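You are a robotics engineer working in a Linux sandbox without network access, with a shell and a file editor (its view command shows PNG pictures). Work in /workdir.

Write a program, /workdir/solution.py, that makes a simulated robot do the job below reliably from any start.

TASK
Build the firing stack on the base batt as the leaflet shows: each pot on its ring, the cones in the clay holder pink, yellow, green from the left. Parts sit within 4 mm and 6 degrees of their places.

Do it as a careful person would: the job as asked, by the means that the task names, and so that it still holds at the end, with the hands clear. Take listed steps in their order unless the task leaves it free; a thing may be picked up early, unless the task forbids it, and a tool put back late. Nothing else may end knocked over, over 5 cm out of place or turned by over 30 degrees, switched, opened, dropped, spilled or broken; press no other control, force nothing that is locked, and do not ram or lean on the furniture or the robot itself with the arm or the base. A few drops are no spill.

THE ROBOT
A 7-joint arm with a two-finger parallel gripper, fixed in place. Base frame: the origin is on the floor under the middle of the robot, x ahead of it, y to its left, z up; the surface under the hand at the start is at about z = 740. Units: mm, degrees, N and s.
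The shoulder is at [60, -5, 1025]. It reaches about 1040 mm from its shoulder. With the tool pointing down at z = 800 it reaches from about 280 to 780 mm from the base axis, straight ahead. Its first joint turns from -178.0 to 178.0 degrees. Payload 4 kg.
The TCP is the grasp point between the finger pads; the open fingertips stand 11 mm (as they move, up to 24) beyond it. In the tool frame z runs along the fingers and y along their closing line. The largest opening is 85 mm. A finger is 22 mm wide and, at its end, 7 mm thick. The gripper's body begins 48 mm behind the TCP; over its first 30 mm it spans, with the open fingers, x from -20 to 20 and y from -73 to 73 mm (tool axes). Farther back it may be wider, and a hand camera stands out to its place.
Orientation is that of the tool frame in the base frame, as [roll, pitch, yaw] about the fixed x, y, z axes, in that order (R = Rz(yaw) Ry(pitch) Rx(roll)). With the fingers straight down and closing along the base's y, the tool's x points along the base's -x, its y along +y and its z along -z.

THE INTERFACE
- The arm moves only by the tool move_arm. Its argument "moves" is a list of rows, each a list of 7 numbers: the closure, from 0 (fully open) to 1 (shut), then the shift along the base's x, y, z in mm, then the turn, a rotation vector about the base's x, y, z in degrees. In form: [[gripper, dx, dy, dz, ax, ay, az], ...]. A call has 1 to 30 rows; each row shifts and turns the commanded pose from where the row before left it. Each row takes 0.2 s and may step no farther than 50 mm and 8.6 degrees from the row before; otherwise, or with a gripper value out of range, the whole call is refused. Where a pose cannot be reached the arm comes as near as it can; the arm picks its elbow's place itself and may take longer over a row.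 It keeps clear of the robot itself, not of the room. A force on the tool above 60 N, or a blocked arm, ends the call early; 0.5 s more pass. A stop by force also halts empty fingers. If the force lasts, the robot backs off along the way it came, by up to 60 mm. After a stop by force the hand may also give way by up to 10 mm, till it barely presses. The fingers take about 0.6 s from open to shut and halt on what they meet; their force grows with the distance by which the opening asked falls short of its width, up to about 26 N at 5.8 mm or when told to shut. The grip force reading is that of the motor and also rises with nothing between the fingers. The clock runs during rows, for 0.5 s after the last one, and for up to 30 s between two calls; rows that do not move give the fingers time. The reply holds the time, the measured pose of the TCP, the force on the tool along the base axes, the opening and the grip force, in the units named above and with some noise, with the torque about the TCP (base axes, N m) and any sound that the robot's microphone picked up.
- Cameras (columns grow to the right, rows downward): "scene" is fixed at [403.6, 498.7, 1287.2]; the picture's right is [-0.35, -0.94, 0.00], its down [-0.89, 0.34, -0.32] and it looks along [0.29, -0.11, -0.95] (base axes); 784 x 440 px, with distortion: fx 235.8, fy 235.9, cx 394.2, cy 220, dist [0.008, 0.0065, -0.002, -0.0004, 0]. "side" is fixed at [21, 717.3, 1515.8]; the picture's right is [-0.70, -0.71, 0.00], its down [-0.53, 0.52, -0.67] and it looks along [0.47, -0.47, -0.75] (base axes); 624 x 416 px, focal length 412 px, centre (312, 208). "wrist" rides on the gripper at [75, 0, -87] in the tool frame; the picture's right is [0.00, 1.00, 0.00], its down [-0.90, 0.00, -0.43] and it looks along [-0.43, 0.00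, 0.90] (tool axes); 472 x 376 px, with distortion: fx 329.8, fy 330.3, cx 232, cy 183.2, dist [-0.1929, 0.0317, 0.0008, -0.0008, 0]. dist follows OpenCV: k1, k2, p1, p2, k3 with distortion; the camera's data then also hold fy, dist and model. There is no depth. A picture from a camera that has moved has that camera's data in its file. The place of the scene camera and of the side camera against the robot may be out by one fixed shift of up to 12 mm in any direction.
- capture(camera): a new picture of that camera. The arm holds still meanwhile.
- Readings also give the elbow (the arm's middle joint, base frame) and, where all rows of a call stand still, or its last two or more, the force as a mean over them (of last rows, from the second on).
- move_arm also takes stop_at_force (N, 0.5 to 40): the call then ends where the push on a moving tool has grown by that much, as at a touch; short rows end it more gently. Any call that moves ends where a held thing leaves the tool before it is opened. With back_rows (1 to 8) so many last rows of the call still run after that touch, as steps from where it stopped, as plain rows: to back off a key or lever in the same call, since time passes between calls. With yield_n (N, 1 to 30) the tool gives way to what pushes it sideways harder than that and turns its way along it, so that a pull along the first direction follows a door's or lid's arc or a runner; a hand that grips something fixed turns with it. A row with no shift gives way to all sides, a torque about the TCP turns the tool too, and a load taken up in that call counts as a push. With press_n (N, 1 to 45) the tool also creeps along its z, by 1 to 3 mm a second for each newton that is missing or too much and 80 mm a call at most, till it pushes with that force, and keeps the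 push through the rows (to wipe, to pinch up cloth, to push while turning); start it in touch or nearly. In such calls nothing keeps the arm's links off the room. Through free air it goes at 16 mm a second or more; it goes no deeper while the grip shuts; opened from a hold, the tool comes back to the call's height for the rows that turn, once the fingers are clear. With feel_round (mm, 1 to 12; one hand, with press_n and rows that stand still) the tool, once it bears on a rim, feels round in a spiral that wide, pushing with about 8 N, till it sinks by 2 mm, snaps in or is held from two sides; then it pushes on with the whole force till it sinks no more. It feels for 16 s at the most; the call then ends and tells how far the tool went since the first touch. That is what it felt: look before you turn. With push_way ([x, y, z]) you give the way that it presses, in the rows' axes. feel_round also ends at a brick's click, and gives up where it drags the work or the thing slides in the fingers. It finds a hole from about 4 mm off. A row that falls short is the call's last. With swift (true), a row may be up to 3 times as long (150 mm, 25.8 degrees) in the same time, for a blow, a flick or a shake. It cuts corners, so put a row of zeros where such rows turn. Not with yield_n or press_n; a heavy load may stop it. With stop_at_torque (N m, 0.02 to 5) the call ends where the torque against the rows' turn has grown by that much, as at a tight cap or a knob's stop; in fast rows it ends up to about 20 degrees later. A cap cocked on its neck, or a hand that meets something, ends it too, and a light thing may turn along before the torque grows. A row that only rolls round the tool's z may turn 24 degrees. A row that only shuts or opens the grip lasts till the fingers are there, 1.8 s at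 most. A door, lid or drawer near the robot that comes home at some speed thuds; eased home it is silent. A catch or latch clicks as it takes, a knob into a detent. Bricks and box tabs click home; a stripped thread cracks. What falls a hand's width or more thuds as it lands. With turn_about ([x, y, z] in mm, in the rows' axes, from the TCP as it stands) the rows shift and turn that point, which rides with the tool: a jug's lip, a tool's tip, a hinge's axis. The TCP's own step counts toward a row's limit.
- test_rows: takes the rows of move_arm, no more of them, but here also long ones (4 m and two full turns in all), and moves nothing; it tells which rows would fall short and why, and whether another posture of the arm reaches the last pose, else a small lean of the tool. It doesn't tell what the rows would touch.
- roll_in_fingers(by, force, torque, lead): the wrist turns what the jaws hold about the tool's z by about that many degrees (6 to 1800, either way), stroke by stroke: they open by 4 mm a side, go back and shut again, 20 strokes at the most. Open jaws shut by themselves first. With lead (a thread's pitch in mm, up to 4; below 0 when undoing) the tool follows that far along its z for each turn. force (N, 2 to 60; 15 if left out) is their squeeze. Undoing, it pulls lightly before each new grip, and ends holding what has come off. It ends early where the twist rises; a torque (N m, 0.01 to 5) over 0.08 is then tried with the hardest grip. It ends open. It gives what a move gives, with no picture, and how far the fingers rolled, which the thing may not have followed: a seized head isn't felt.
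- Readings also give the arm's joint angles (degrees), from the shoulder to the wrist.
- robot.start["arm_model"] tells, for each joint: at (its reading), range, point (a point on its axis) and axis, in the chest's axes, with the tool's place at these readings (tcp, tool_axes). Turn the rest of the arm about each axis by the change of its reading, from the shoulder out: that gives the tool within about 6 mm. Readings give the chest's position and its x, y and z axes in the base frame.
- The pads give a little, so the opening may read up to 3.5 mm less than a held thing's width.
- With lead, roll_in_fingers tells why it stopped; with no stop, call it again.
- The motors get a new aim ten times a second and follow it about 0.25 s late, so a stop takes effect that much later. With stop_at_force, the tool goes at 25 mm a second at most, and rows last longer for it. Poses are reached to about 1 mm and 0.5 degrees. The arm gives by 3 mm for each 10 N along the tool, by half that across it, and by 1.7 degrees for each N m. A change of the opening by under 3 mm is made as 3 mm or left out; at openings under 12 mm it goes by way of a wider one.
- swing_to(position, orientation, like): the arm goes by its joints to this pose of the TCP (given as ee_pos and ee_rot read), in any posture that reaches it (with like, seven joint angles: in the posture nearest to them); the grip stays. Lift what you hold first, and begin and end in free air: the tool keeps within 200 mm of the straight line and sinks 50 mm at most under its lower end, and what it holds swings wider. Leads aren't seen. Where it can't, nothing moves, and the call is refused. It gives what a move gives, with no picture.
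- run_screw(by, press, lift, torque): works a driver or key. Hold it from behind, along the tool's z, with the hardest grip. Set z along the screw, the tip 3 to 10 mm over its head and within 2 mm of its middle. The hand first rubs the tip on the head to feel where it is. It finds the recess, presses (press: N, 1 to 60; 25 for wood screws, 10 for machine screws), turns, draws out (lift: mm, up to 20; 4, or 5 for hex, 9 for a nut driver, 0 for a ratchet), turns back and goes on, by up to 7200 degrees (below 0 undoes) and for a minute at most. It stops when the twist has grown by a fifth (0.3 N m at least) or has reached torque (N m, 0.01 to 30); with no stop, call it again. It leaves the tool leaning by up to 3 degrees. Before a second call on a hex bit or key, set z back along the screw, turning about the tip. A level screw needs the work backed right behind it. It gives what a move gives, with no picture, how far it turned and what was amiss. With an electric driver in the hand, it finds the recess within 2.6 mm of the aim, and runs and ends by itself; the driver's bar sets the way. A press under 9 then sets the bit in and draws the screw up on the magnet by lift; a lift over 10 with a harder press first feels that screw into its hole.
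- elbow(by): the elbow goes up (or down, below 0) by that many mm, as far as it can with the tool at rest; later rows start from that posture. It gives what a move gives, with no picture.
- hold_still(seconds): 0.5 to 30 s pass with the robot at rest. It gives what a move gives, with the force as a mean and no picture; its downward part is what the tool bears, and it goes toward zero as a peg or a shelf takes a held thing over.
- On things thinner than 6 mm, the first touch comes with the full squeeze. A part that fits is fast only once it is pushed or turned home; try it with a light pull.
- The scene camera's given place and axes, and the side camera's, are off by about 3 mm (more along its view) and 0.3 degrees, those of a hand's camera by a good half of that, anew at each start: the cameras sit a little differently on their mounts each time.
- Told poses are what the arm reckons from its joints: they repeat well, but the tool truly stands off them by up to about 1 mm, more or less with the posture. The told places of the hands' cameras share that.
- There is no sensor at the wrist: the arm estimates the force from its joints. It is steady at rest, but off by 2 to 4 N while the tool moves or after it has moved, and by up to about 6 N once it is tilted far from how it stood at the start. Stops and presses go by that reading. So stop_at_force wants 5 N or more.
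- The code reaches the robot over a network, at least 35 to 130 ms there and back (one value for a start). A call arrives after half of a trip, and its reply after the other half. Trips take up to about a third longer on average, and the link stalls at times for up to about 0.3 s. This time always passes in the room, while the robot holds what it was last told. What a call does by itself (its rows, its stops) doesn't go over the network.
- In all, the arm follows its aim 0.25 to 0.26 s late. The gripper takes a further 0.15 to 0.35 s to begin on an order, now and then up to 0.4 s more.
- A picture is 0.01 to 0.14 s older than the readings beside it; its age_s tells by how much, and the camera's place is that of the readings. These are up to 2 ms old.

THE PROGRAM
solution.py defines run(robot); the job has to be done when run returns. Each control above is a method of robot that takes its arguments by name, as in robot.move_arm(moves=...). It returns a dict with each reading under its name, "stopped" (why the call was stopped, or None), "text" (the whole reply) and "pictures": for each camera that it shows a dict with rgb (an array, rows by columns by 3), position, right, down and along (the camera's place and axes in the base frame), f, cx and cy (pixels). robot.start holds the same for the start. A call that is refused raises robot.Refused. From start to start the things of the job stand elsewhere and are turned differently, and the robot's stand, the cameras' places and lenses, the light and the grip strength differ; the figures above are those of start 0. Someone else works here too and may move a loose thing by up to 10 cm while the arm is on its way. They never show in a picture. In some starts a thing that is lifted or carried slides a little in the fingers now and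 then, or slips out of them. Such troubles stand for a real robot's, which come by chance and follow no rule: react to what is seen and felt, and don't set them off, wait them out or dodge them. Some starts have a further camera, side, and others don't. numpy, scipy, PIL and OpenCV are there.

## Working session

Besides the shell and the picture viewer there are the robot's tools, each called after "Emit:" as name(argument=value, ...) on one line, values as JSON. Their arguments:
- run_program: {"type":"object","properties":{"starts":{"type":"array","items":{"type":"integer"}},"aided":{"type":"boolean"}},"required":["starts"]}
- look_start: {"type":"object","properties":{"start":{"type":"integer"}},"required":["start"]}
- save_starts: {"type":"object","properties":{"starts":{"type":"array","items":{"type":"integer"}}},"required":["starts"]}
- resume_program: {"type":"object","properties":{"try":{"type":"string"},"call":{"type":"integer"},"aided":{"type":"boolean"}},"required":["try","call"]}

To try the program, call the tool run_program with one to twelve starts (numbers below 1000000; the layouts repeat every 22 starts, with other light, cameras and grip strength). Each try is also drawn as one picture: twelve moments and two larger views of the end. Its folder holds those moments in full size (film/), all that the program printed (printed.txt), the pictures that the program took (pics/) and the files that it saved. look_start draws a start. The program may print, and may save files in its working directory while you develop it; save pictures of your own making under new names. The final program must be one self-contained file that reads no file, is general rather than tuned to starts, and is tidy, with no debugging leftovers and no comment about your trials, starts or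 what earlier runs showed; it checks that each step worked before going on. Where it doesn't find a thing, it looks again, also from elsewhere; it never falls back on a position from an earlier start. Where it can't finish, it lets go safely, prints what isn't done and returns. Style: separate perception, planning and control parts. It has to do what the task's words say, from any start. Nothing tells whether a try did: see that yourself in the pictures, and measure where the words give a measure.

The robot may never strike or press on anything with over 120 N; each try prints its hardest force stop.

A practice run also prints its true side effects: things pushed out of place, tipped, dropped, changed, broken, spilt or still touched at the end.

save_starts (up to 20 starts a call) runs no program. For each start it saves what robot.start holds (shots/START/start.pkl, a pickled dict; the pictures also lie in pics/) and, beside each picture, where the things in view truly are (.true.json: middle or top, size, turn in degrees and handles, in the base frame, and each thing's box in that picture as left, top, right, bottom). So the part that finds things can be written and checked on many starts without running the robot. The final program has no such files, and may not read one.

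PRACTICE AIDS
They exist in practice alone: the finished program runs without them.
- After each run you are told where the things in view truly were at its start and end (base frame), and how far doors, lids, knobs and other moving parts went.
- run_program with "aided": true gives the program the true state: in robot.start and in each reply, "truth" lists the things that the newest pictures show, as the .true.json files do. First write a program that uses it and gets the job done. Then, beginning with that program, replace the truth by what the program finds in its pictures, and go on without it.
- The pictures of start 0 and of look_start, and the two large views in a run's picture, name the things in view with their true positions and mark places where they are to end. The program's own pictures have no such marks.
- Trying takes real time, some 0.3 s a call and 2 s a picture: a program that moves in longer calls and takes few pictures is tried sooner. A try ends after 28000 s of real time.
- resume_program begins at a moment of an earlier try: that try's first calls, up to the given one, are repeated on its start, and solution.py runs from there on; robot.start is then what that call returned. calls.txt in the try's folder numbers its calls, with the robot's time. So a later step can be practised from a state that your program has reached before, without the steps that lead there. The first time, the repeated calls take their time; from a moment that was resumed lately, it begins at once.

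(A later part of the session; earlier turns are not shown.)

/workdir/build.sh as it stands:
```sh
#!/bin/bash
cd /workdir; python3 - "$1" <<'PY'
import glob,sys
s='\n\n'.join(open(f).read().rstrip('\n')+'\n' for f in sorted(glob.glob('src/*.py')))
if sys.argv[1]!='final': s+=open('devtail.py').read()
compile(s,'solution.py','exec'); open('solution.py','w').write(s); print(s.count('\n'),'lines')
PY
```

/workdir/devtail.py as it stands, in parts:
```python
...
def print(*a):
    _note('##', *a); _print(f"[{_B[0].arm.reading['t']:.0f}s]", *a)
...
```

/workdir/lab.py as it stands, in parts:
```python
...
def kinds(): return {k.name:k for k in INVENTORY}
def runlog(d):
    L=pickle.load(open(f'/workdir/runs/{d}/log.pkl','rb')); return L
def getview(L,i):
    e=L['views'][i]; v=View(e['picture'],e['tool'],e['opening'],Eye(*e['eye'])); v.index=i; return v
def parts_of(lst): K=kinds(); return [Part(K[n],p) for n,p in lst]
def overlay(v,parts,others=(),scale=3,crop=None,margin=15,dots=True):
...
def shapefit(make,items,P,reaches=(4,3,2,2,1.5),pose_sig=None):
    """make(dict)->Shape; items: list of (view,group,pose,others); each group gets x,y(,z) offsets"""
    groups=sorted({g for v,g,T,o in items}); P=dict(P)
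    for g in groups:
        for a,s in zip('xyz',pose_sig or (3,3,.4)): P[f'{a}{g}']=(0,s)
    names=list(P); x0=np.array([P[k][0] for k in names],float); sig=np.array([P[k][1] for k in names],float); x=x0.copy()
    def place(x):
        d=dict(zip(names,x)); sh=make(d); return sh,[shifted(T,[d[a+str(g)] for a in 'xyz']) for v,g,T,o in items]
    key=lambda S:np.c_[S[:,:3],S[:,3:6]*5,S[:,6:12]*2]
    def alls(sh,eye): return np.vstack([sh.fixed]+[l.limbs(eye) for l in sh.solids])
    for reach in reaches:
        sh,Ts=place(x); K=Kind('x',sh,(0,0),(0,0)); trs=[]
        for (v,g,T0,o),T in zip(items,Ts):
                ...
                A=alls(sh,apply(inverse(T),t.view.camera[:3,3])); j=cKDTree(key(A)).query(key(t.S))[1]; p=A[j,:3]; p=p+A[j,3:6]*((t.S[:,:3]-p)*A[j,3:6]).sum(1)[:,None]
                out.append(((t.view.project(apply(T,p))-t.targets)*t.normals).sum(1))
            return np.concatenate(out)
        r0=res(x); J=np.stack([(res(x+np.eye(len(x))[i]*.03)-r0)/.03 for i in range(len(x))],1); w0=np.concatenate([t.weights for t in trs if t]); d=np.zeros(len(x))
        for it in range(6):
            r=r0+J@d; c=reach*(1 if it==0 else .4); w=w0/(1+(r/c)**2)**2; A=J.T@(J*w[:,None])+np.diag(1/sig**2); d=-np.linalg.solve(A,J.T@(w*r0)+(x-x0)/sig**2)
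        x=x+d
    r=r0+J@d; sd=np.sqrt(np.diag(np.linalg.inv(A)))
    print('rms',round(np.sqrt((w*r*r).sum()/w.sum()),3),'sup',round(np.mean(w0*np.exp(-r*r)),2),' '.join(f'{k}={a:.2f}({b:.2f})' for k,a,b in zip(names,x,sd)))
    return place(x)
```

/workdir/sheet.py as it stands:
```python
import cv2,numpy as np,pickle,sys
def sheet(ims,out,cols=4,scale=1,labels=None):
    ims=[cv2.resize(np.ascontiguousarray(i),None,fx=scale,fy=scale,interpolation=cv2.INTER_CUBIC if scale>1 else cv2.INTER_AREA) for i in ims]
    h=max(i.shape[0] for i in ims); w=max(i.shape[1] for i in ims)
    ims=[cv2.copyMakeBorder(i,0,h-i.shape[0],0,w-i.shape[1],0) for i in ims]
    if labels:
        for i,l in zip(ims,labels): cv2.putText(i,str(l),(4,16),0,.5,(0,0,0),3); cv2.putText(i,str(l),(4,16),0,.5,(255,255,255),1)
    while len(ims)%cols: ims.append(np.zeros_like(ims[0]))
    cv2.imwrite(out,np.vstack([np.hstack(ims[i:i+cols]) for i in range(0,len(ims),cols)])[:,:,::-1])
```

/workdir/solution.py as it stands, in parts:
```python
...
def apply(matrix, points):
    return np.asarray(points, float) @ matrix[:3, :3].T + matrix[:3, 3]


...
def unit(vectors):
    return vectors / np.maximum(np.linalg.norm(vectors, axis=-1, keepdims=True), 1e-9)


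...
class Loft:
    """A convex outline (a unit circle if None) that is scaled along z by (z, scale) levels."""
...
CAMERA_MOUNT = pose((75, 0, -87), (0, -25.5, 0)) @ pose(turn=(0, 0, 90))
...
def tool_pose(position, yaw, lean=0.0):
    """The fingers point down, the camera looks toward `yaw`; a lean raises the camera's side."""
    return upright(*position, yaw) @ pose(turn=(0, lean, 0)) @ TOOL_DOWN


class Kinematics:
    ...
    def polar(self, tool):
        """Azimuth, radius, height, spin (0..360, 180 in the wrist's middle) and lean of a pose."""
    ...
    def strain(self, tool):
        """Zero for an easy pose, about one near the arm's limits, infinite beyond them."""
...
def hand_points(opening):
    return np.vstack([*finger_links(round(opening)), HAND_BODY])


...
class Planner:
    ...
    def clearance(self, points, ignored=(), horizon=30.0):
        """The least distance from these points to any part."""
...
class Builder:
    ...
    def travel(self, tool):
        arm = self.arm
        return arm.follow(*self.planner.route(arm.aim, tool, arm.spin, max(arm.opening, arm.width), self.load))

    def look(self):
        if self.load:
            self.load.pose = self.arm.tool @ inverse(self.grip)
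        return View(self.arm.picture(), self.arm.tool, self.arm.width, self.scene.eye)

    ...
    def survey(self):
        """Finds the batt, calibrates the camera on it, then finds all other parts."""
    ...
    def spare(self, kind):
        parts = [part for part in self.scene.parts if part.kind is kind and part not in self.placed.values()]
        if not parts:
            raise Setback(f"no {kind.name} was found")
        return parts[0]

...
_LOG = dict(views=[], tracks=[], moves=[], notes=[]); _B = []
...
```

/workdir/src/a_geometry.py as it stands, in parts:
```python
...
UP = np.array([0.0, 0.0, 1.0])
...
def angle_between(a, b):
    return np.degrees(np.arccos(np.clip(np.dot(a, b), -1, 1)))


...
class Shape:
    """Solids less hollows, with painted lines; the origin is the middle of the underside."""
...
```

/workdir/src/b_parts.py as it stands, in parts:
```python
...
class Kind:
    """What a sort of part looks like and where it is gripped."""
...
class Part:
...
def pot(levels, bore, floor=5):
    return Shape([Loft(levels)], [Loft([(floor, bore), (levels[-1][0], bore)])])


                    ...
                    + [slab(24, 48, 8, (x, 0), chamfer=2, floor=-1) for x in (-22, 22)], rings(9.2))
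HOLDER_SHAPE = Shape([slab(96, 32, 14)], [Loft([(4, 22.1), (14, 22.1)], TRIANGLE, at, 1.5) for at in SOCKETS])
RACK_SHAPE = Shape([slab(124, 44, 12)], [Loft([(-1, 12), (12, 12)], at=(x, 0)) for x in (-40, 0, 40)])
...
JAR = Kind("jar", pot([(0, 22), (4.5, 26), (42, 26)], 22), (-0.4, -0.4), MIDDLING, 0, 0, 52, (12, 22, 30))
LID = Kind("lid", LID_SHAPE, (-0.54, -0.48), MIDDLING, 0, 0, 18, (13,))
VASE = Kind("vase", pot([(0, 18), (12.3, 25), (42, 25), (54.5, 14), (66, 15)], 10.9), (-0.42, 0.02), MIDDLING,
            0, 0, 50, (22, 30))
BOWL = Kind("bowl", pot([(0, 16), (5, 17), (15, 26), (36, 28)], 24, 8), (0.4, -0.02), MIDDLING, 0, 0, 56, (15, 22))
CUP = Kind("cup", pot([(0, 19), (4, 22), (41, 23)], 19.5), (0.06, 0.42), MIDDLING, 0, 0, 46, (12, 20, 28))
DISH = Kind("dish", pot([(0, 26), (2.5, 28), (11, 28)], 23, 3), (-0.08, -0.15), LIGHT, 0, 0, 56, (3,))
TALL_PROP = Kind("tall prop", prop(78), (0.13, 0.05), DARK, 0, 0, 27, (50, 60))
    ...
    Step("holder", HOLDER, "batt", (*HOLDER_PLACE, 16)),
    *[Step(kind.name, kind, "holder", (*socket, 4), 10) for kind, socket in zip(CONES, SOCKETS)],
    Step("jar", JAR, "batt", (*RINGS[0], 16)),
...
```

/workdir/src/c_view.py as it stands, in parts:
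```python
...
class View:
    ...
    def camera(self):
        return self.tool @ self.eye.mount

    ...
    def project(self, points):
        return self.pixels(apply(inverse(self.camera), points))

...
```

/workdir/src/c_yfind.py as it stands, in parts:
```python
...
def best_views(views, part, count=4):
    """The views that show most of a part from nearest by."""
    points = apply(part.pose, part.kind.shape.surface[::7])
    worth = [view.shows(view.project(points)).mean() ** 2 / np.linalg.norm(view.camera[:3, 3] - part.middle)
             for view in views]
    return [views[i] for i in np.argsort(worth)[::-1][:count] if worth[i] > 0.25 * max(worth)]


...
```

View /workdir/v/a.png

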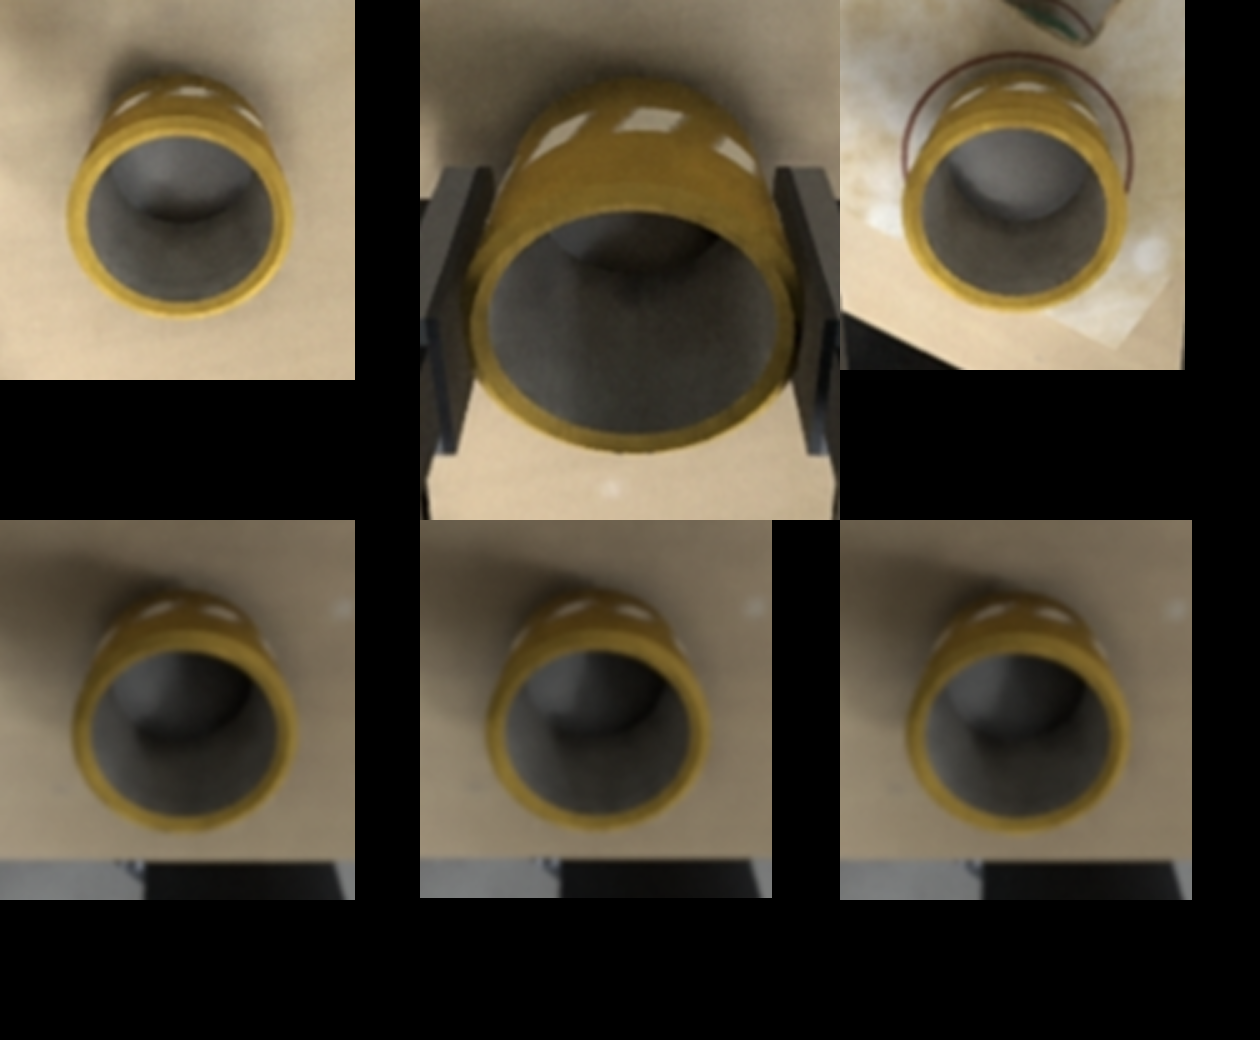

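```bash
cd /workdir && cat > t8.py <<'EOF'
from lab import *
L=runlog('010_start0'); L1=runlog('010_start1')
def mk(d): return pot([(0,d['r0']),(d['z1'],d['r1']),(d['h'],d['r2'])],d['bore'])
items=[]
T=[t for t in L1['tracks'] if t['kind']=='cup'][0]['before']
for i in (82,83,84,86,87):
    items.append((getview(L1,i),0,T,[]))
T=[t for t in L['tracks'] if t['kind']=='cup'][0]['after']
for i in (77,78): items.append((getview(L,i),1,T,[]))
P=dict(r0=(16,3),z1=(5,3),r1=(19.5,2),h=(38,4),r2=(23,1),bore=(19.5,1))
sh,Ts=shapefit(mk,items,P,reaches=(6,4,3,2,2,1.5))
K=Kind('x',sh,(0,0),(0,0))
sheet([overlay(v,[Part(K,T)],scale=3) for (v,g,_,o),T in zip(items,Ts)],'v/a.png',4)
EOF
python3 t8.py
```

```text
rms 0.267 sup 0.62 r0=16.00(3.00) z1=0.12(0.29) r1=20.09(0.14) h=39.50(0.30) r2=22.99(0.06) bore=18.83(0.05) x0=-0.87(0.06) y0=-0.63(0.09) z0=-0.01(0.29) x1=-0.32(0.15) y1=0.18(0.08)
```

View /workdir/v/a.png

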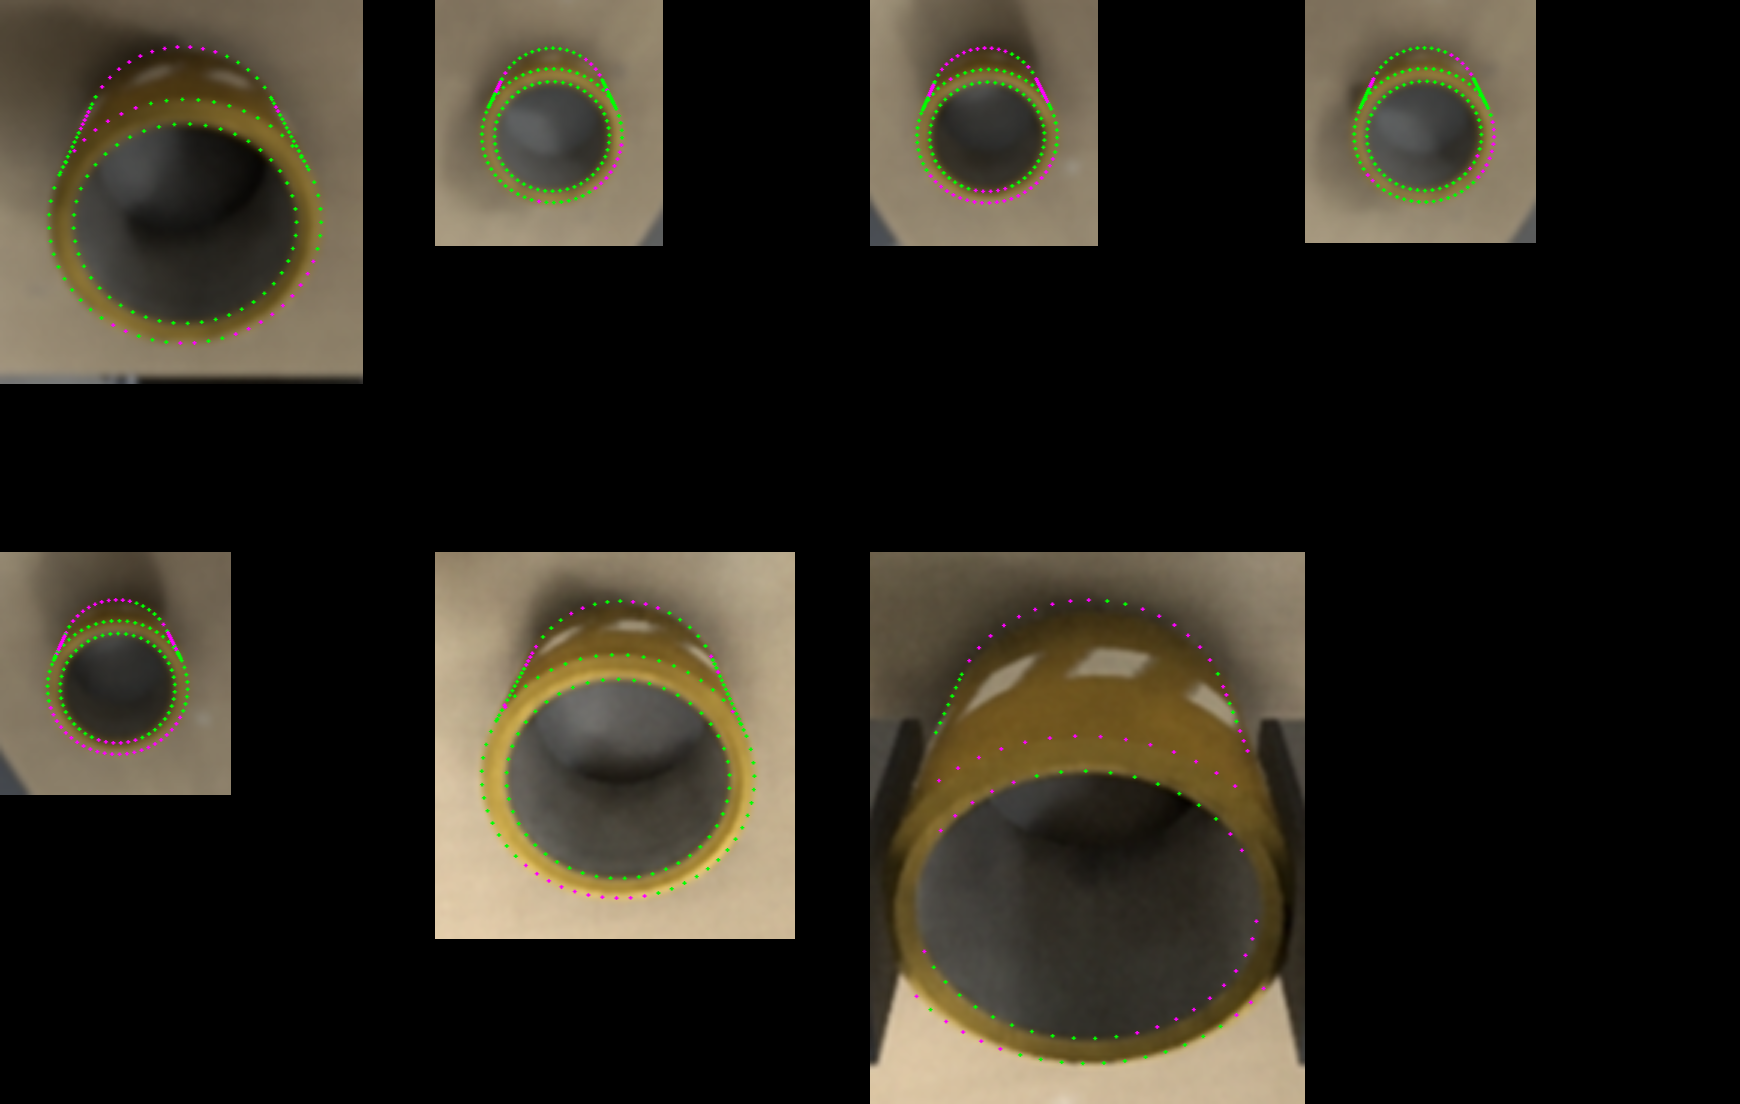

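```bash
cd /workdir && cat > t8.py <<'EOF'
from lab import *
import sys
Ls=[runlog('010_start0'),runlog('010_start1')]
def gather(name,extra=6,bys=('approach','take','build')):
    items=[]; g=0
    for L in Ls:
        tr=[t for t in L['tracks'] if t['kind']==name]
        allv=[getview(L,i) for i in range(17)]
        K=kinds()[name]
        T=[t for t in tr if t['by']=='approach']
        T=T[0]['after'] if T else [p for n,p in L['views'][-1]['parts'] if n==name][0]
        oth=[p for p in parts_of(L['views'][17]['parts']) if p.kind is not K]
        for v in best_views(allv,Part(K,T),3): items.append((v,g,T,oth))
        ap=[t for t in tr if t['by']=='approach'][:1]
        for t in ap: items.append((getview(L,t['view']),g,T,oth))
        g+=1
        for t in [t for t in tr if t['by']=='take'][:1]:
            items.append((getview(L,t['view']),g,t['after'],[])); g+=1
    return items
name=sys.argv[1]
if name=='cup':
    mk=lambda d: pot([(0,d['r0']),(d['h']-d['c'],d['r2']),(d['h'],d['r2']-d['c2'])],d['bore']); P=dict(r0=(20,3),h=(40,2),r2=(23,1),bore=(19,1),c=(1.5,1),c2=(1,.5))
if name=='dish':
    mk=lambda d: pot([(0,d['r0']),(d['z1'],d['r1']),(d['h'],d['r2'])],d['bore'],3); P=dict(r0=(26,2),z1=(2.5,1),r1=(28,1),h=(11,2),r2=(28,1),bore=(23,1))
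if name=='bowl':
    mk=lambda d: pot([(0,16),(5,d['r0']),(d['z1'],d['r1']),(d['h'],d['r2'])],d['bore'],8); P=dict(r0=(17,2),z1=(15,3),r1=(26,2),h=(36,3),r2=(28,1),bore=(24,1))
items=gather(name)
sh,Ts=shapefit(mk,items,P,reaches=(4,3,2,2,1.5))
K=Kind('x',sh,(0,0),(0,0))
sheet([cv2.resize(im,None,fx=300/im.shape[0],fy=300/im.shape[0],interpolation=cv2.INTER_AREA) for im in [overlay(v,[Part(K,T)],scale=5) for (v,g,_,o),T in zip(items,Ts)]],f'v/{name}.png',5)
EOF
for n in cup dish bowl; do python3 t8.py $n; done
```

```text
rms 0.303 sup 0.55 r0=19.36(0.14) h=40.55(0.29) r2=22.97(0.08) bore=18.74(0.05) c=1.67(0.74) c2=0.22(0.12) x0=0.28(0.09) y0=0.04(0.06) z0=0.29(0.28) x1=0.00(0.24) y1=-0.39(0.11) z1=-0.19(0.29) x2=-0.82(0.07) y2=-1.31(0.15) z2=0.02(0.29)
rms 0.317 sup 0.62 r0=26.00(2.00) z1=0.09(0.25) r1=27.76(0.15) h=10.55(0.23) r2=28.34(0.05) bore=21.93(0.06) x0=-0.18(0.10) y0=-0.09(0.08) z0=-0.00(0.25) x1=-0.40(0.17) y1=-0.19(0.12) x2=-0.35(0.09) y2=0.33(0.09) z2=-0.12(0.24) x3=-0.15(0.07) y3=0.04(0.06) z3=0.23(0.27)
rms 0.247 sup 0.65 r0=17.00(2.00) z1=0.23(0.33) r1=23.62(0.27) h=34.08(0.39) r2=27.66(0.08) bore=27.59(0.09) x0=-0.48(0.15) y0=-0.35(0.10) z0=-0.16(0.34) x1=-1.74(0.15) y1=-0.82(0.13)
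```

View /workdir/v/bowl.png

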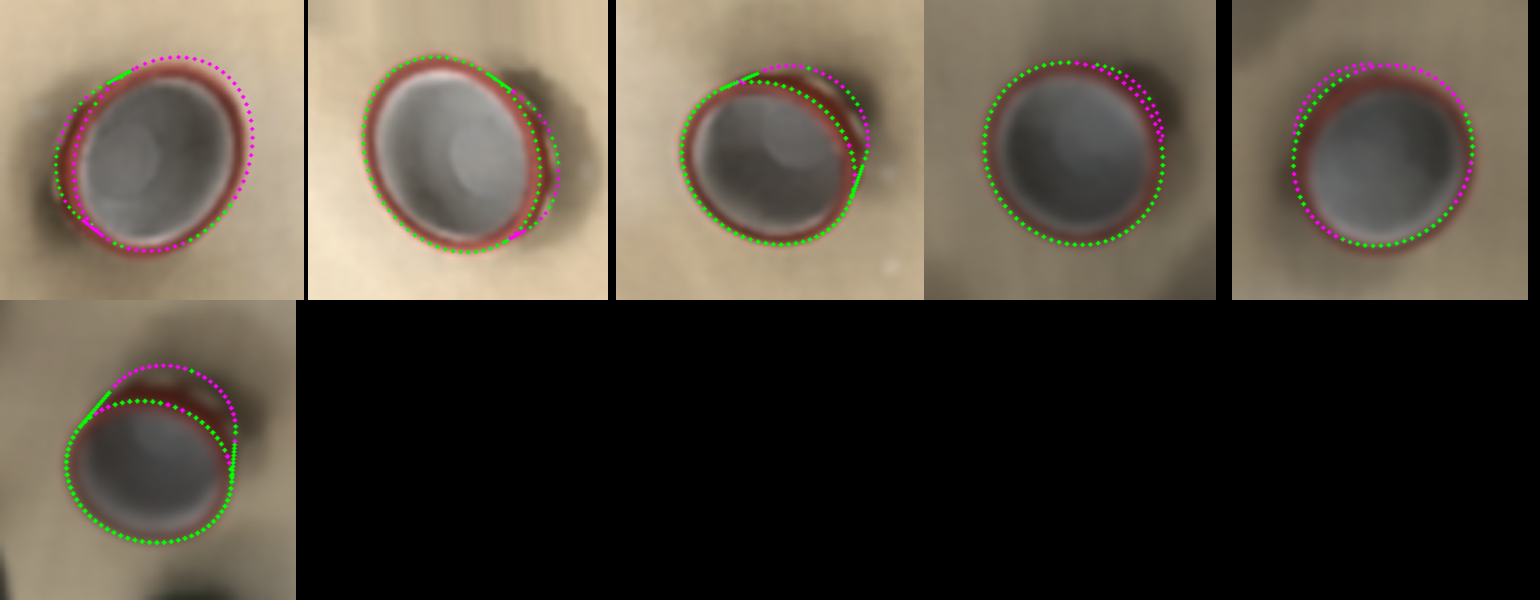

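```bash
cd /workdir && python3 - <<'EOF'
import re
s=open('src/b_parts.py').read()
s=s.replace('pot([(0, 19), (4, 22), (41, 23)], 19.5)','pot([(0, 19.6), (40.3, 23)], 18.8)')
s=s.replace('pot([(0, 26), (2.5, 28), (11, 28)], 23, 3)','pot([(0, 27.7), (10.5, 28.3)], 22, 3)')
s=s.replace('Loft([(4, 22.1), (14, 22.1)]','Loft([(5, 22.1), (14, 22.1)]').replace('(*socket, 4), 10)','(*socket, 5), 9)')
open('src/b_parts.py','w').write(s)
EOF
./build.sh && cat >> solution.py <<'EOF'
def _study(self):
    self.survey(); _LOG['study']=[]
    for kind in (BOWL, DISH, CUP, LID, VASE, JAR):
        part = self.spare(kind); n = 0
        for spin, lean, dist in ((90, 0, 175), (90, -40, 190), (180, 10, 175), (270, -40, 190), (270, -15, 175), (130, -30, 180), (230, -30, 180)):
            az = self.kinematics.polar(tool_pose(part.middle, 0))[0]
            tool = tool_pose((0, 0, 0), az + spin, lean)
            sight = CAMERA_MOUNT[:3, 3] + dist * unit(np.array([-0.3, 0, 1]))
            tool[:3, 3] = part.middle - tool[:3, :3] @ sight
            hand = apply(tool, hand_points(85))
            if self.kinematics.strain(tool) > 3 or self.planner.clearance(hand) < 15 or hand[:, 2].min() < 765 or n >= 5: continue
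            if self.kinematics.polar(tool)[1] > 700 and lean: continue
            self.travel(tool); v = self.look(); n += 1; _LOG['study'].append((kind.name, v.index, part.pose))
Builder.run = _study
EOF
```

```text
1332 lines
```

Emit:
run_program(starts=[0,3], aided=true)

```text
start 0: the program ran to its end; ended at 182 s after 97 calls; force stops 0; side effects: none; picture: runs/011_start0/film.png
truly, at the start (base frame, mm): base batt middle [454.0, 137.0, 752.0], turned -179.0 degrees; tall kiln prop middle [385.0, 250.0, 787.0], turned 96.0 degrees; tall kiln prop middle [399.0, 419.0, 787.0], turned 133.0 degrees; tall kiln prop middle [331.0, 327.0, 787.0], turned 175.0 degrees; short kiln prop middle [683.0, 128.0, 773.0], turned -43.0 degrees; short kiln prop middle [369.0, -25.0, 773.0], turned -177.0 degrees; short kiln prop middle [297.0, -84.0, 773.0], turned -41.0 degrees; slotted shelf middle [534.0, 516.0, 762.0], turned -86.0 degrees; slotted shelf middle [565.0, -55.0, 762.0], turned -90.0 degrees; cone holder middle [598.0, 121.0, 747.0], turned -87.0 degrees; firing cone middle [654.0, 77.0, 769.0], turned -97.0 degrees; firing cone middle [565.0, 361.0, 769.0], turned -67.0 degrees; firing cone middle [706.0, 244.0, 769.0], turned 117.0 degrees; salt jar middle [451.0, 286.0, 761.0], turned -160.0 degrees; salt jar lid middle [326.0, 456.0, 753.0], turned -148.0 degrees; bud vase middle [406.0, -101.0, 773.0], turned 12.0 degrees
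truly, at the end (base frame, mm): base batt middle [454.0, 137.0, 752.0], turned -179.0 degrees; tall kiln prop middle [385.0, 250.0, 787.0], turned 96.0 degrees; tall kiln prop middle [399.0, 419.0, 787.0], turned 133.0 degrees; tall kiln prop middle [331.0, 327.0, 787.0], turned 175.0 degrees; short kiln prop middle [683.0, 128.0, 773.0], turned -43.0 degrees; short kiln prop middle [369.0, -25.0, 773.0], turned -177.0 degrees; short kiln prop middle [297.0, -84.0, 773.0], turned -41.0 degrees; slotted shelf middle [534.0, 516.0, 762.0], turned -86.0 degrees; slotted shelf middle [565.0, -55.0, 762.0], turned -90.0 degrees; cone holder middle [598.0, 121.0, 747.0], turned -87.0 degrees; firing cone middle [654.0, 77.0, 769.0], turned -97.0 degrees; firing cone middle [565.0, 361.0, 769.0], turned -67.0 degrees; firing cone middle [706.0, 244.0, 769.0], turned 117.0 degrees; salt jar middle [451.0, 286.0, 761.0], turned -160.0 degrees; salt jar lid middle [326.0, 456.0, 753.0], turned -148.0 degrees; bud vase middle [406.0, -101.0, 773.0], turned 12.0 degrees
[182s] The stack is built.

start 3: the program ran to its end; ended at 175 s after 95 calls; force stops 0; side effects: none; picture: runs/011_start3/film.png
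truly, at the start (base frame, mm): base batt middle [468.0, -159.0, 752.0], turned -130.0 degrees; tall kiln prop middle [386.0, -30.0, 787.0], turned -138.0 degrees; tall kiln prop middle [667.0, 42.0, 787.0], turned 10.0 degrees; tall kiln prop middle [855.0, -4.0, 787.0], turned 115.0 degrees; short kiln prop middle [533.0, -394.0, 773.0], turned -4.0 degrees; short kiln prop middle [342.0, -281.0, 773.0], turned 108.0 degrees; short kiln prop middle [206.0, -363.0, 773.0], turned -57.0 degrees; slotted shelf middle [721.0, -77.0, 762.0], turned -135.0 degrees; slotted shelf middle [360.0, -455.0, 762.0], turned -117.0 degrees; cone holder middle [500.0, -325.0, 747.0], turned -131.0 degrees; firing cone middle [624.0, -329.0, 769.0], turned 2.0 degrees; firing cone middle [627.0, -209.0, 769.0], turned -137.0 degrees; firing cone middle [667.0, -263.0, 769.0], turned -72.0 degrees; salt jar middle [654.0, 145.0, 761.0], turned 119.0 degrees; salt jar lid middle [543.0, 93.0, 753.0], turned 150.0 degrees; bud vase middle [71.0, -448.0, 773.0], turned 112.0 degrees
truly, at the end (base frame, mm): base batt middle [468.0, -159.0, 752.0], turned -130.0 degrees; tall kiln prop middle [386.0, -30.0, 787.0], turned -138.0 degrees; tall kiln prop middle [667.0, 42.0, 787.0], turned 10.0 degrees; tall kiln prop middle [855.0, -4.0, 787.0], turned 115.0 degrees; short kiln prop middle [533.0, -394.0, 773.0], turned -4.0 degrees; short kiln prop middle [342.0, -281.0, 773.0], turned 108.0 degrees; short kiln prop middle [206.0, -363.0, 773.0], turned -57.0 degrees; slotted shelf middle [721.0, -77.0, 762.0], turned -135.0 degrees; slotted shelf middle [360.0, -455.0, 762.0], turned -117.0 degrees; cone holder middle [500.0, -325.0, 747.0], turned -131.0 degrees; firing cone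 middle [624.0, -329.0, 769.0], turned 2.0 degrees; firing cone middle [627.0, -209.0, 769.0], turned -137.0 degrees; firing cone middle [667.0, -263.0, 769.0], turned -72.0 degrees; salt jar middle [654.0, 145.0, 761.0], turned 119.0 degrees; salt jar lid middle [543.0, 93.0, 753.0], turned 150.0 degrees; bud vase middle [71.0, -448.0, 773.0], turned 112.0 degrees
[175s] The stack is built.
```

```bash
cd /workdir && cat > t9.py <<'EOF'
from lab import *
Ls=[runlog('011_start0'),runlog('011_start3')]
ims=[]
for name in ('bowl','dish','cup','lid','vase','jar'):
    row=[]
    for L in Ls:
        for n,i,T in L['study']:
            if n==name:
                v=getview(L,i); el=90-angle_between(unit(v.camera[:3,3]-T[:3,3]),UP); row.append((el,v,T))
    row.sort(key=lambda r:r[0]); print(name,[round(r[0]) for r in row])
    for el,v,T in (row[0],row[1],row[2],row[-1]):
        c=v.project(Part(kinds()[name],T).middle).astype(int); r=75
        ims.append(overlay(v,[],crop=(max(c[0]-r,0),max(c[1]-r,0),c[0]+r,c[1]+r),scale=2))
sheet(ims,'v/a.png',4)
EOF
python3 t9.py
```

```text
bowl [38, 38, 38, 38, 48, 61, 61, 75, 75, 84]
dish [34, 35, 35, 45, 45, 59, 59, 74, 74, 83]
cup [38, 38, 38, 39, 48, 62, 62, 75, 75, 84]
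lid [37, 37, 37, 37, 60, 61, 74, 75, 84, 84]
vase [41, 41, 41, 41, 63, 63, 76, 76, 84, 85]
jar [38, 38, 38, 38, 62, 62, 75, 75, 84, 84]
```

View /workdir/v/a.png

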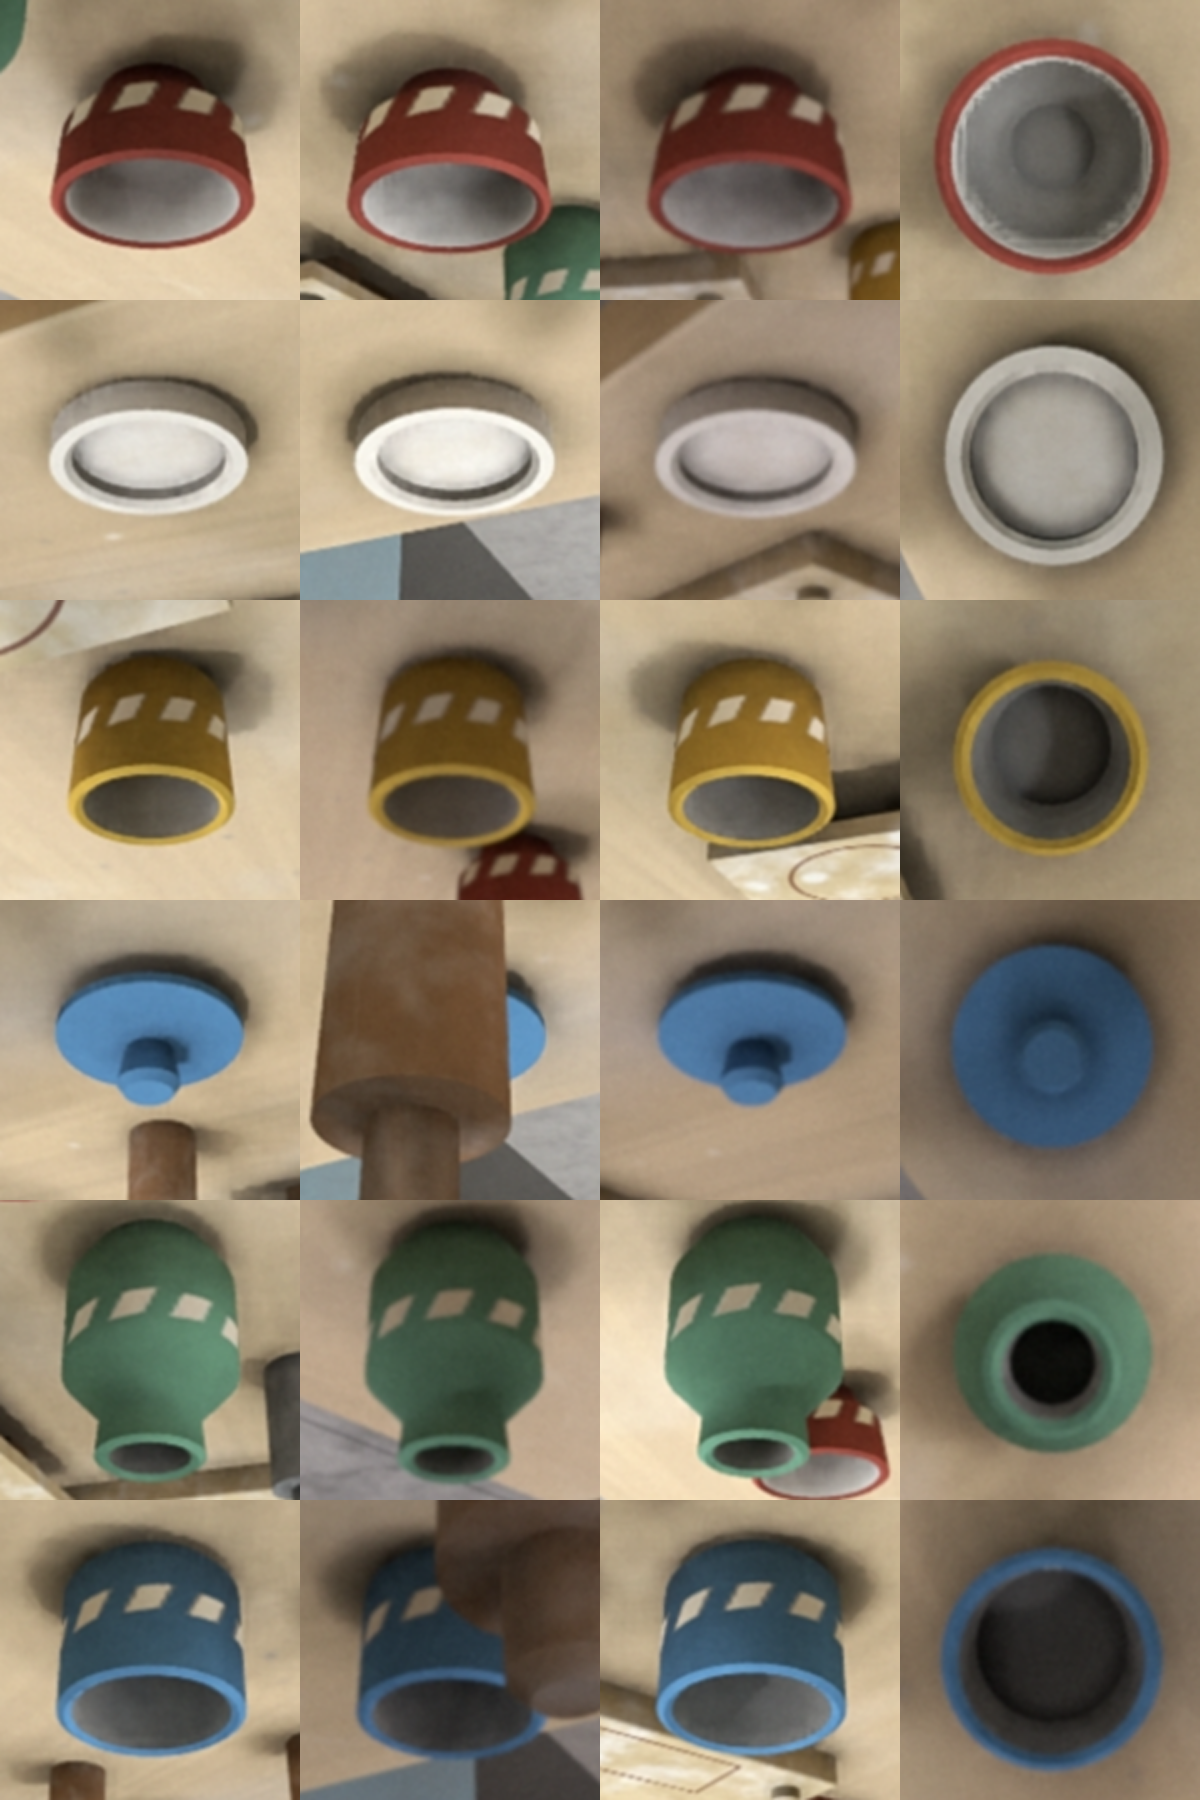

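```bash
cd /workdir && cat > t8.py <<'EOF'
from lab import *
import sys
Ls=[runlog('011_start0'),runlog('011_start3')]
name=sys.argv[1]; items=[]
for g,L in enumerate(Ls):
    oth=[p for p in parts_of(L['views'][-1]['parts']) if p.kind.name!=name]
    items+=[(getview(L,i),g,T,oth) for n,i,T in L['study'] if n==name]
if name=='cup':
    mk=lambda d: pot([(0,d['r0']),(d['z1'],d['r1']),(d['h'],d['r2'])],d['bore']); P=dict(r0=(18,2),z1=(6,2),r1=(21.5,1),h=(40,2),r2=(23,1),bore=(19,1))
if name=='jar':
    mk=lambda d: pot([(0,d['r0']),(d['z1'],d['r1']),(d['h'],d['r2'])],d['bore']); P=dict(r0=(22,2),z1=(4.5,2),r1=(26,1),h=(42,2),r2=(26,1),bore=(22,1))
if name=='dish':
    mk=lambda d: pot([(0,d['r0']),(d['h'],d['r2'])],d['bore'],3); P=dict(r0=(28,2),h=(11,2),r2=(28,1),bore=(22.5,1))
if name=='bowl':
    mk=lambda d: pot([(0,d['r00']),(d['z0'],d['r0']),(d['z1'],d['r1']),(d['h'],d['r2'])],d['bore'],8); P=dict(r00=(17,1),z0=(7,1.5),r0=(17.5,1),z1=(17,3),r1=(26.5,2),h=(36,3),r2=(28,1),bore=(24,1))
if name=='vase':
    mk=lambda d: pot([(0,d['r0']),(d['z1'],d['r1']),(d['z2'],d['r2']),(d['z3'],d['r3']),(d['h'],d['r4'])],d['bore']); P=dict(r0=(18,1),z1=(12.3,2),r1=(25,1),z2=(42,2),r2=(25,1),z3=(54.5,2),r3=(14,1),h=(66,2),r4=(15,1),bore=(10.9,1))
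if name=='lid':
    mk=lambda d: Shape([Loft([(0, 18.5), (2, 20), (d['z0'], 20)]), Loft([(d['z0'], d['R']), (d['z1'], d['R'])]),Loft([(d['z1'], d['k0']), (d['z2'], d['k1']), (d['h'], d['k2'])], spacing=1.5)]); P=dict(z0=(7,1),z1=(10,1),R=(27,1),k0=(7,1),k1=(9,1),z2=(24,1),h=(27,1),k2=(7,1))
sh,Ts=shapefit(mk,items,P,reaches=(5,4,3,2,2,1.5),pose_sig=(3,3,.2))
K=Kind('x',sh,(0,0),(0,0))
sheet([cv2.resize(im,None,fx=330/im.shape[1],fy=330/im.shape[1],interpolation=cv2.INTER_AREA) for im in [overlay(v,[Part(K,T)],scale=5) for (v,g,_,o),T in list(zip(items,Ts))[:5]]],f'v/{name}.png',5)
EOF
for n in cup dish bowl jar vase lid; do (python3 t8.py $n | sed "s/^/$n /") & done; wait
python3 - <<'EOF'
import cv2,numpy as np
ims=[cv2.imread(f'/workdir/v/{n}.png') for n in ('bowl','cup','dish')]
cv2.imwrite('/workdir/v/a.png',np.vstack(ims))
EOF
```

```text
dish rms 0.285 sup 0.6 r0=26.72(0.11) h=11.52(0.14) r2=28.18(0.03) bore=21.83(0.05) x0=0.18(0.04) y0=-1.26(0.04) z0=-0.06(0.14) x1=0.91(0.04) y1=0.13(0.05) z1=0.01(0.14)
cup rms 0.292 sup 0.75 r0=18.00(2.00) z1=0.10(0.09) r1=20.71(0.09) h=39.05(0.10) r2=23.06(0.02) bore=18.90(0.03) x0=-0.04(0.04) y0=0.19(0.04) z0=0.02(0.10) x1=0.08(0.04) y1=0.09(0.05)
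jar rms 0.305 sup 0.72 r0=22.00(2.00) z1=0.58(0.10) r1=25.70(0.08) h=42.40(0.10) r2=26.04(0.03) bore=21.88(0.02) x0=0.14(0.04) y0=-0.05(0.04) z0=-0.62(0.10) x1=-0.33(0.04) y1=-0.00(0.05)
bowl rms 0.305 sup 0.7 r00=17.00(1.00) z0=-0.07(0.12) r0=17.50(1.00) z1=0.18(0.12) r1=23.90(0.11) h=36.47(0.12) r2=28.07(0.03) bore=24.19(0.03) x0=0.52(0.04) y0=0.24(0.05) x1=0.51(0.04) y1=-0.71(0.04)
vase rms 0.295 sup 0.61 r0=18.00(1.00) z1=0.43(0.10) r1=24.45(0.10) z2=42.19(0.21) r2=25.12(0.05) z3=55.11(0.42) r3=13.33(0.14) h=66.58(0.11) r4=15.00(0.04) bore=10.86(0.05) x0=0.61(0.04) y0=0.34(0.05) z0=-0.25(0.11) x1=0.25(0.06) y1=-0.34(0.04)
lid rms 0.297 sup 0.24 z0=0.33(0.08) z1=0.19(0.07) R=27.42(0.07) k0=4.69(0.25) k1=8.92(0.06) z2=24.37(0.25) h=27.27(0.11) k2=6.94(0.06) x0=-0.73(0.07) y0=-0.02(0.07) x1=-0.04(0.06) y1=0.41(0.08)
```

View /workdir/v/a.png

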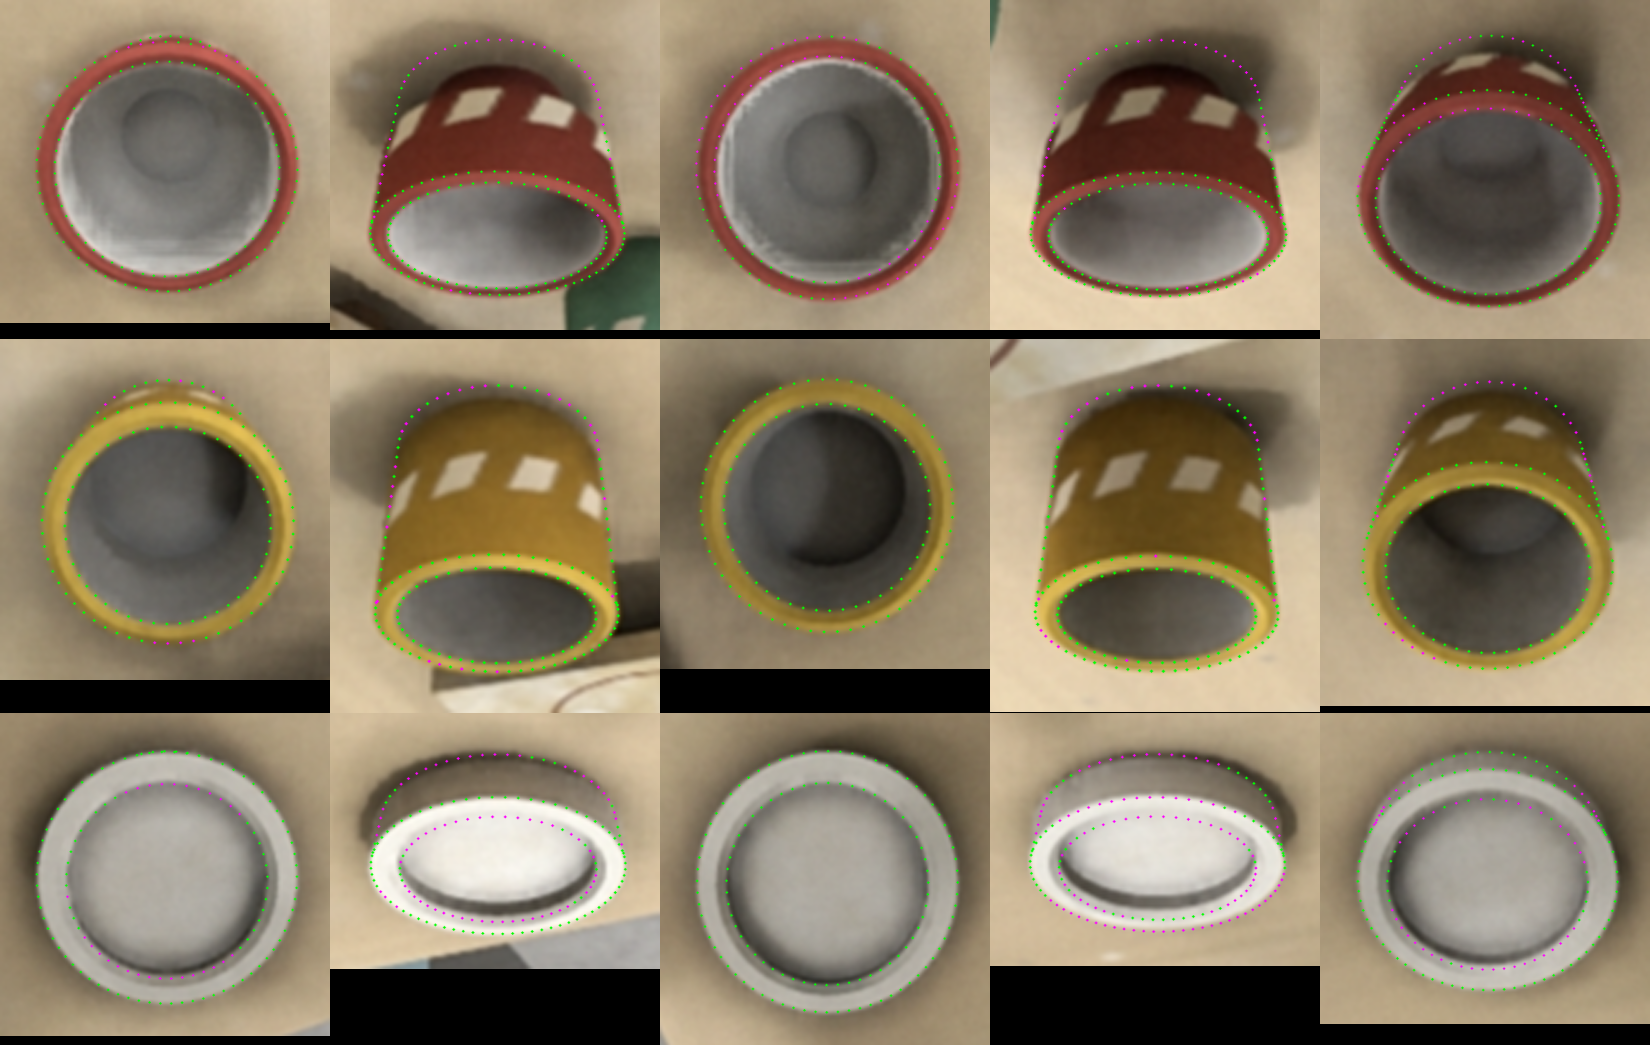

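```bash
cd /workdir && sed -i "s/P\[f'{a}{g}'\]=(0,s)/P[f'_{a}{g}']=(0,s)/; s/d\[a+str(g)\]/d['_'+a+str(g)]/; s/for k,a,b in zip(names,x,sd)))/for k,a,b in zip(names,x,sd) if k[0]!='_' or k[1]=='z'))/" lab.py && python3 - <<'EOF'
s=open('/workdir/t8.py').read()
s=s.replace("""mk=lambda d: pot([(0,d['r0']),(d['h'],d['r2'])],d['bore'],3); P=dict(r0=(28,2),h=(11,2),r2=(28,1),bore=(22.5,1))""",
"""mk=lambda d: Shape([Loft([(0,d['r0']),(d['h'],d['r2'])])],[Loft([(3,d['bore']),(d['h']-d['c'],d['bore'])]),Loft([(d['h']-d['c'],d['bore']),(d['h'],d['b2'])])]); P=dict(r0=(28,2),h=(11.5,2),r2=(28,1),bore=(21.5,1),c=(2.5,1),b2=(23.5,1))""")
open('/workdir/t8.py','w').write(s)
EOF
for n in cup dish bowl jar vase lid; do (python3 t8.py $n | sed "s/^/$n /") & done; wait
python3 - <<'EOF'
import cv2,numpy as np
ims=[cv2.imread(f'/workdir/v/{n}.png') for n in ('bowl','cup','dish')]
cv2.imwrite('/workdir/v/a.png',np.vstack(ims))
EOF
```

```text
cup rms 0.281 sup 0.78 r0=17.59(0.19) z1=5.06(0.41) r1=21.10(0.08) h=39.13(0.14) r2=23.06(0.02) bore=18.90(0.03) _z0=-0.04(0.14) _z1=0.03(0.14)
dish rms 0.252 sup 0.71 r0=26.70(0.10) h=11.59(0.14) r2=28.17(0.03) bore=22.06(0.04) c=2.27(0.10) b2=24.00(0.04) _z0=-0.05(0.14) _z1=-0.00(0.14)
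jar rms 0.293 sup 0.76 r0=22.30(0.22) z1=4.97(0.34) r1=25.95(0.08) h=42.38(0.15) r2=26.02(0.03) bore=21.88(0.02) _z0=-0.60(0.14) _z1=0.61(0.14)
bowl rms 0.299 sup 0.77 r00=15.85(0.16) z0=6.61(0.86) r0=17.83(0.78) z1=14.73(0.24) r1=25.88(0.07) h=36.51(0.14) r2=28.05(0.03) bore=24.19(0.03) _z0=-0.08(0.14) _z1=0.14(0.14)
vase rms 0.29 sup 0.67 r0=18.17(0.18) z1=12.04(0.42) r1=25.07(0.08) z2=42.38(0.24) r2=25.09(0.05) z3=55.07(0.43) r3=13.38(0.11) h=66.65(0.15) r4=15.00(0.04) bore=10.86(0.05) _z0=-0.32(0.14) _z1=0.34(0.14)
lid rms 0.247 sup 0.51 z0=10.34(0.14) z1=10.44(0.12) R=27.05(0.02) k0=6.14(0.15) k1=8.94(0.06) z2=24.52(0.27) h=27.52(0.14) k2=6.95(0.06) _z0=0.24(0.12) _z1=-0.11(0.11)
```

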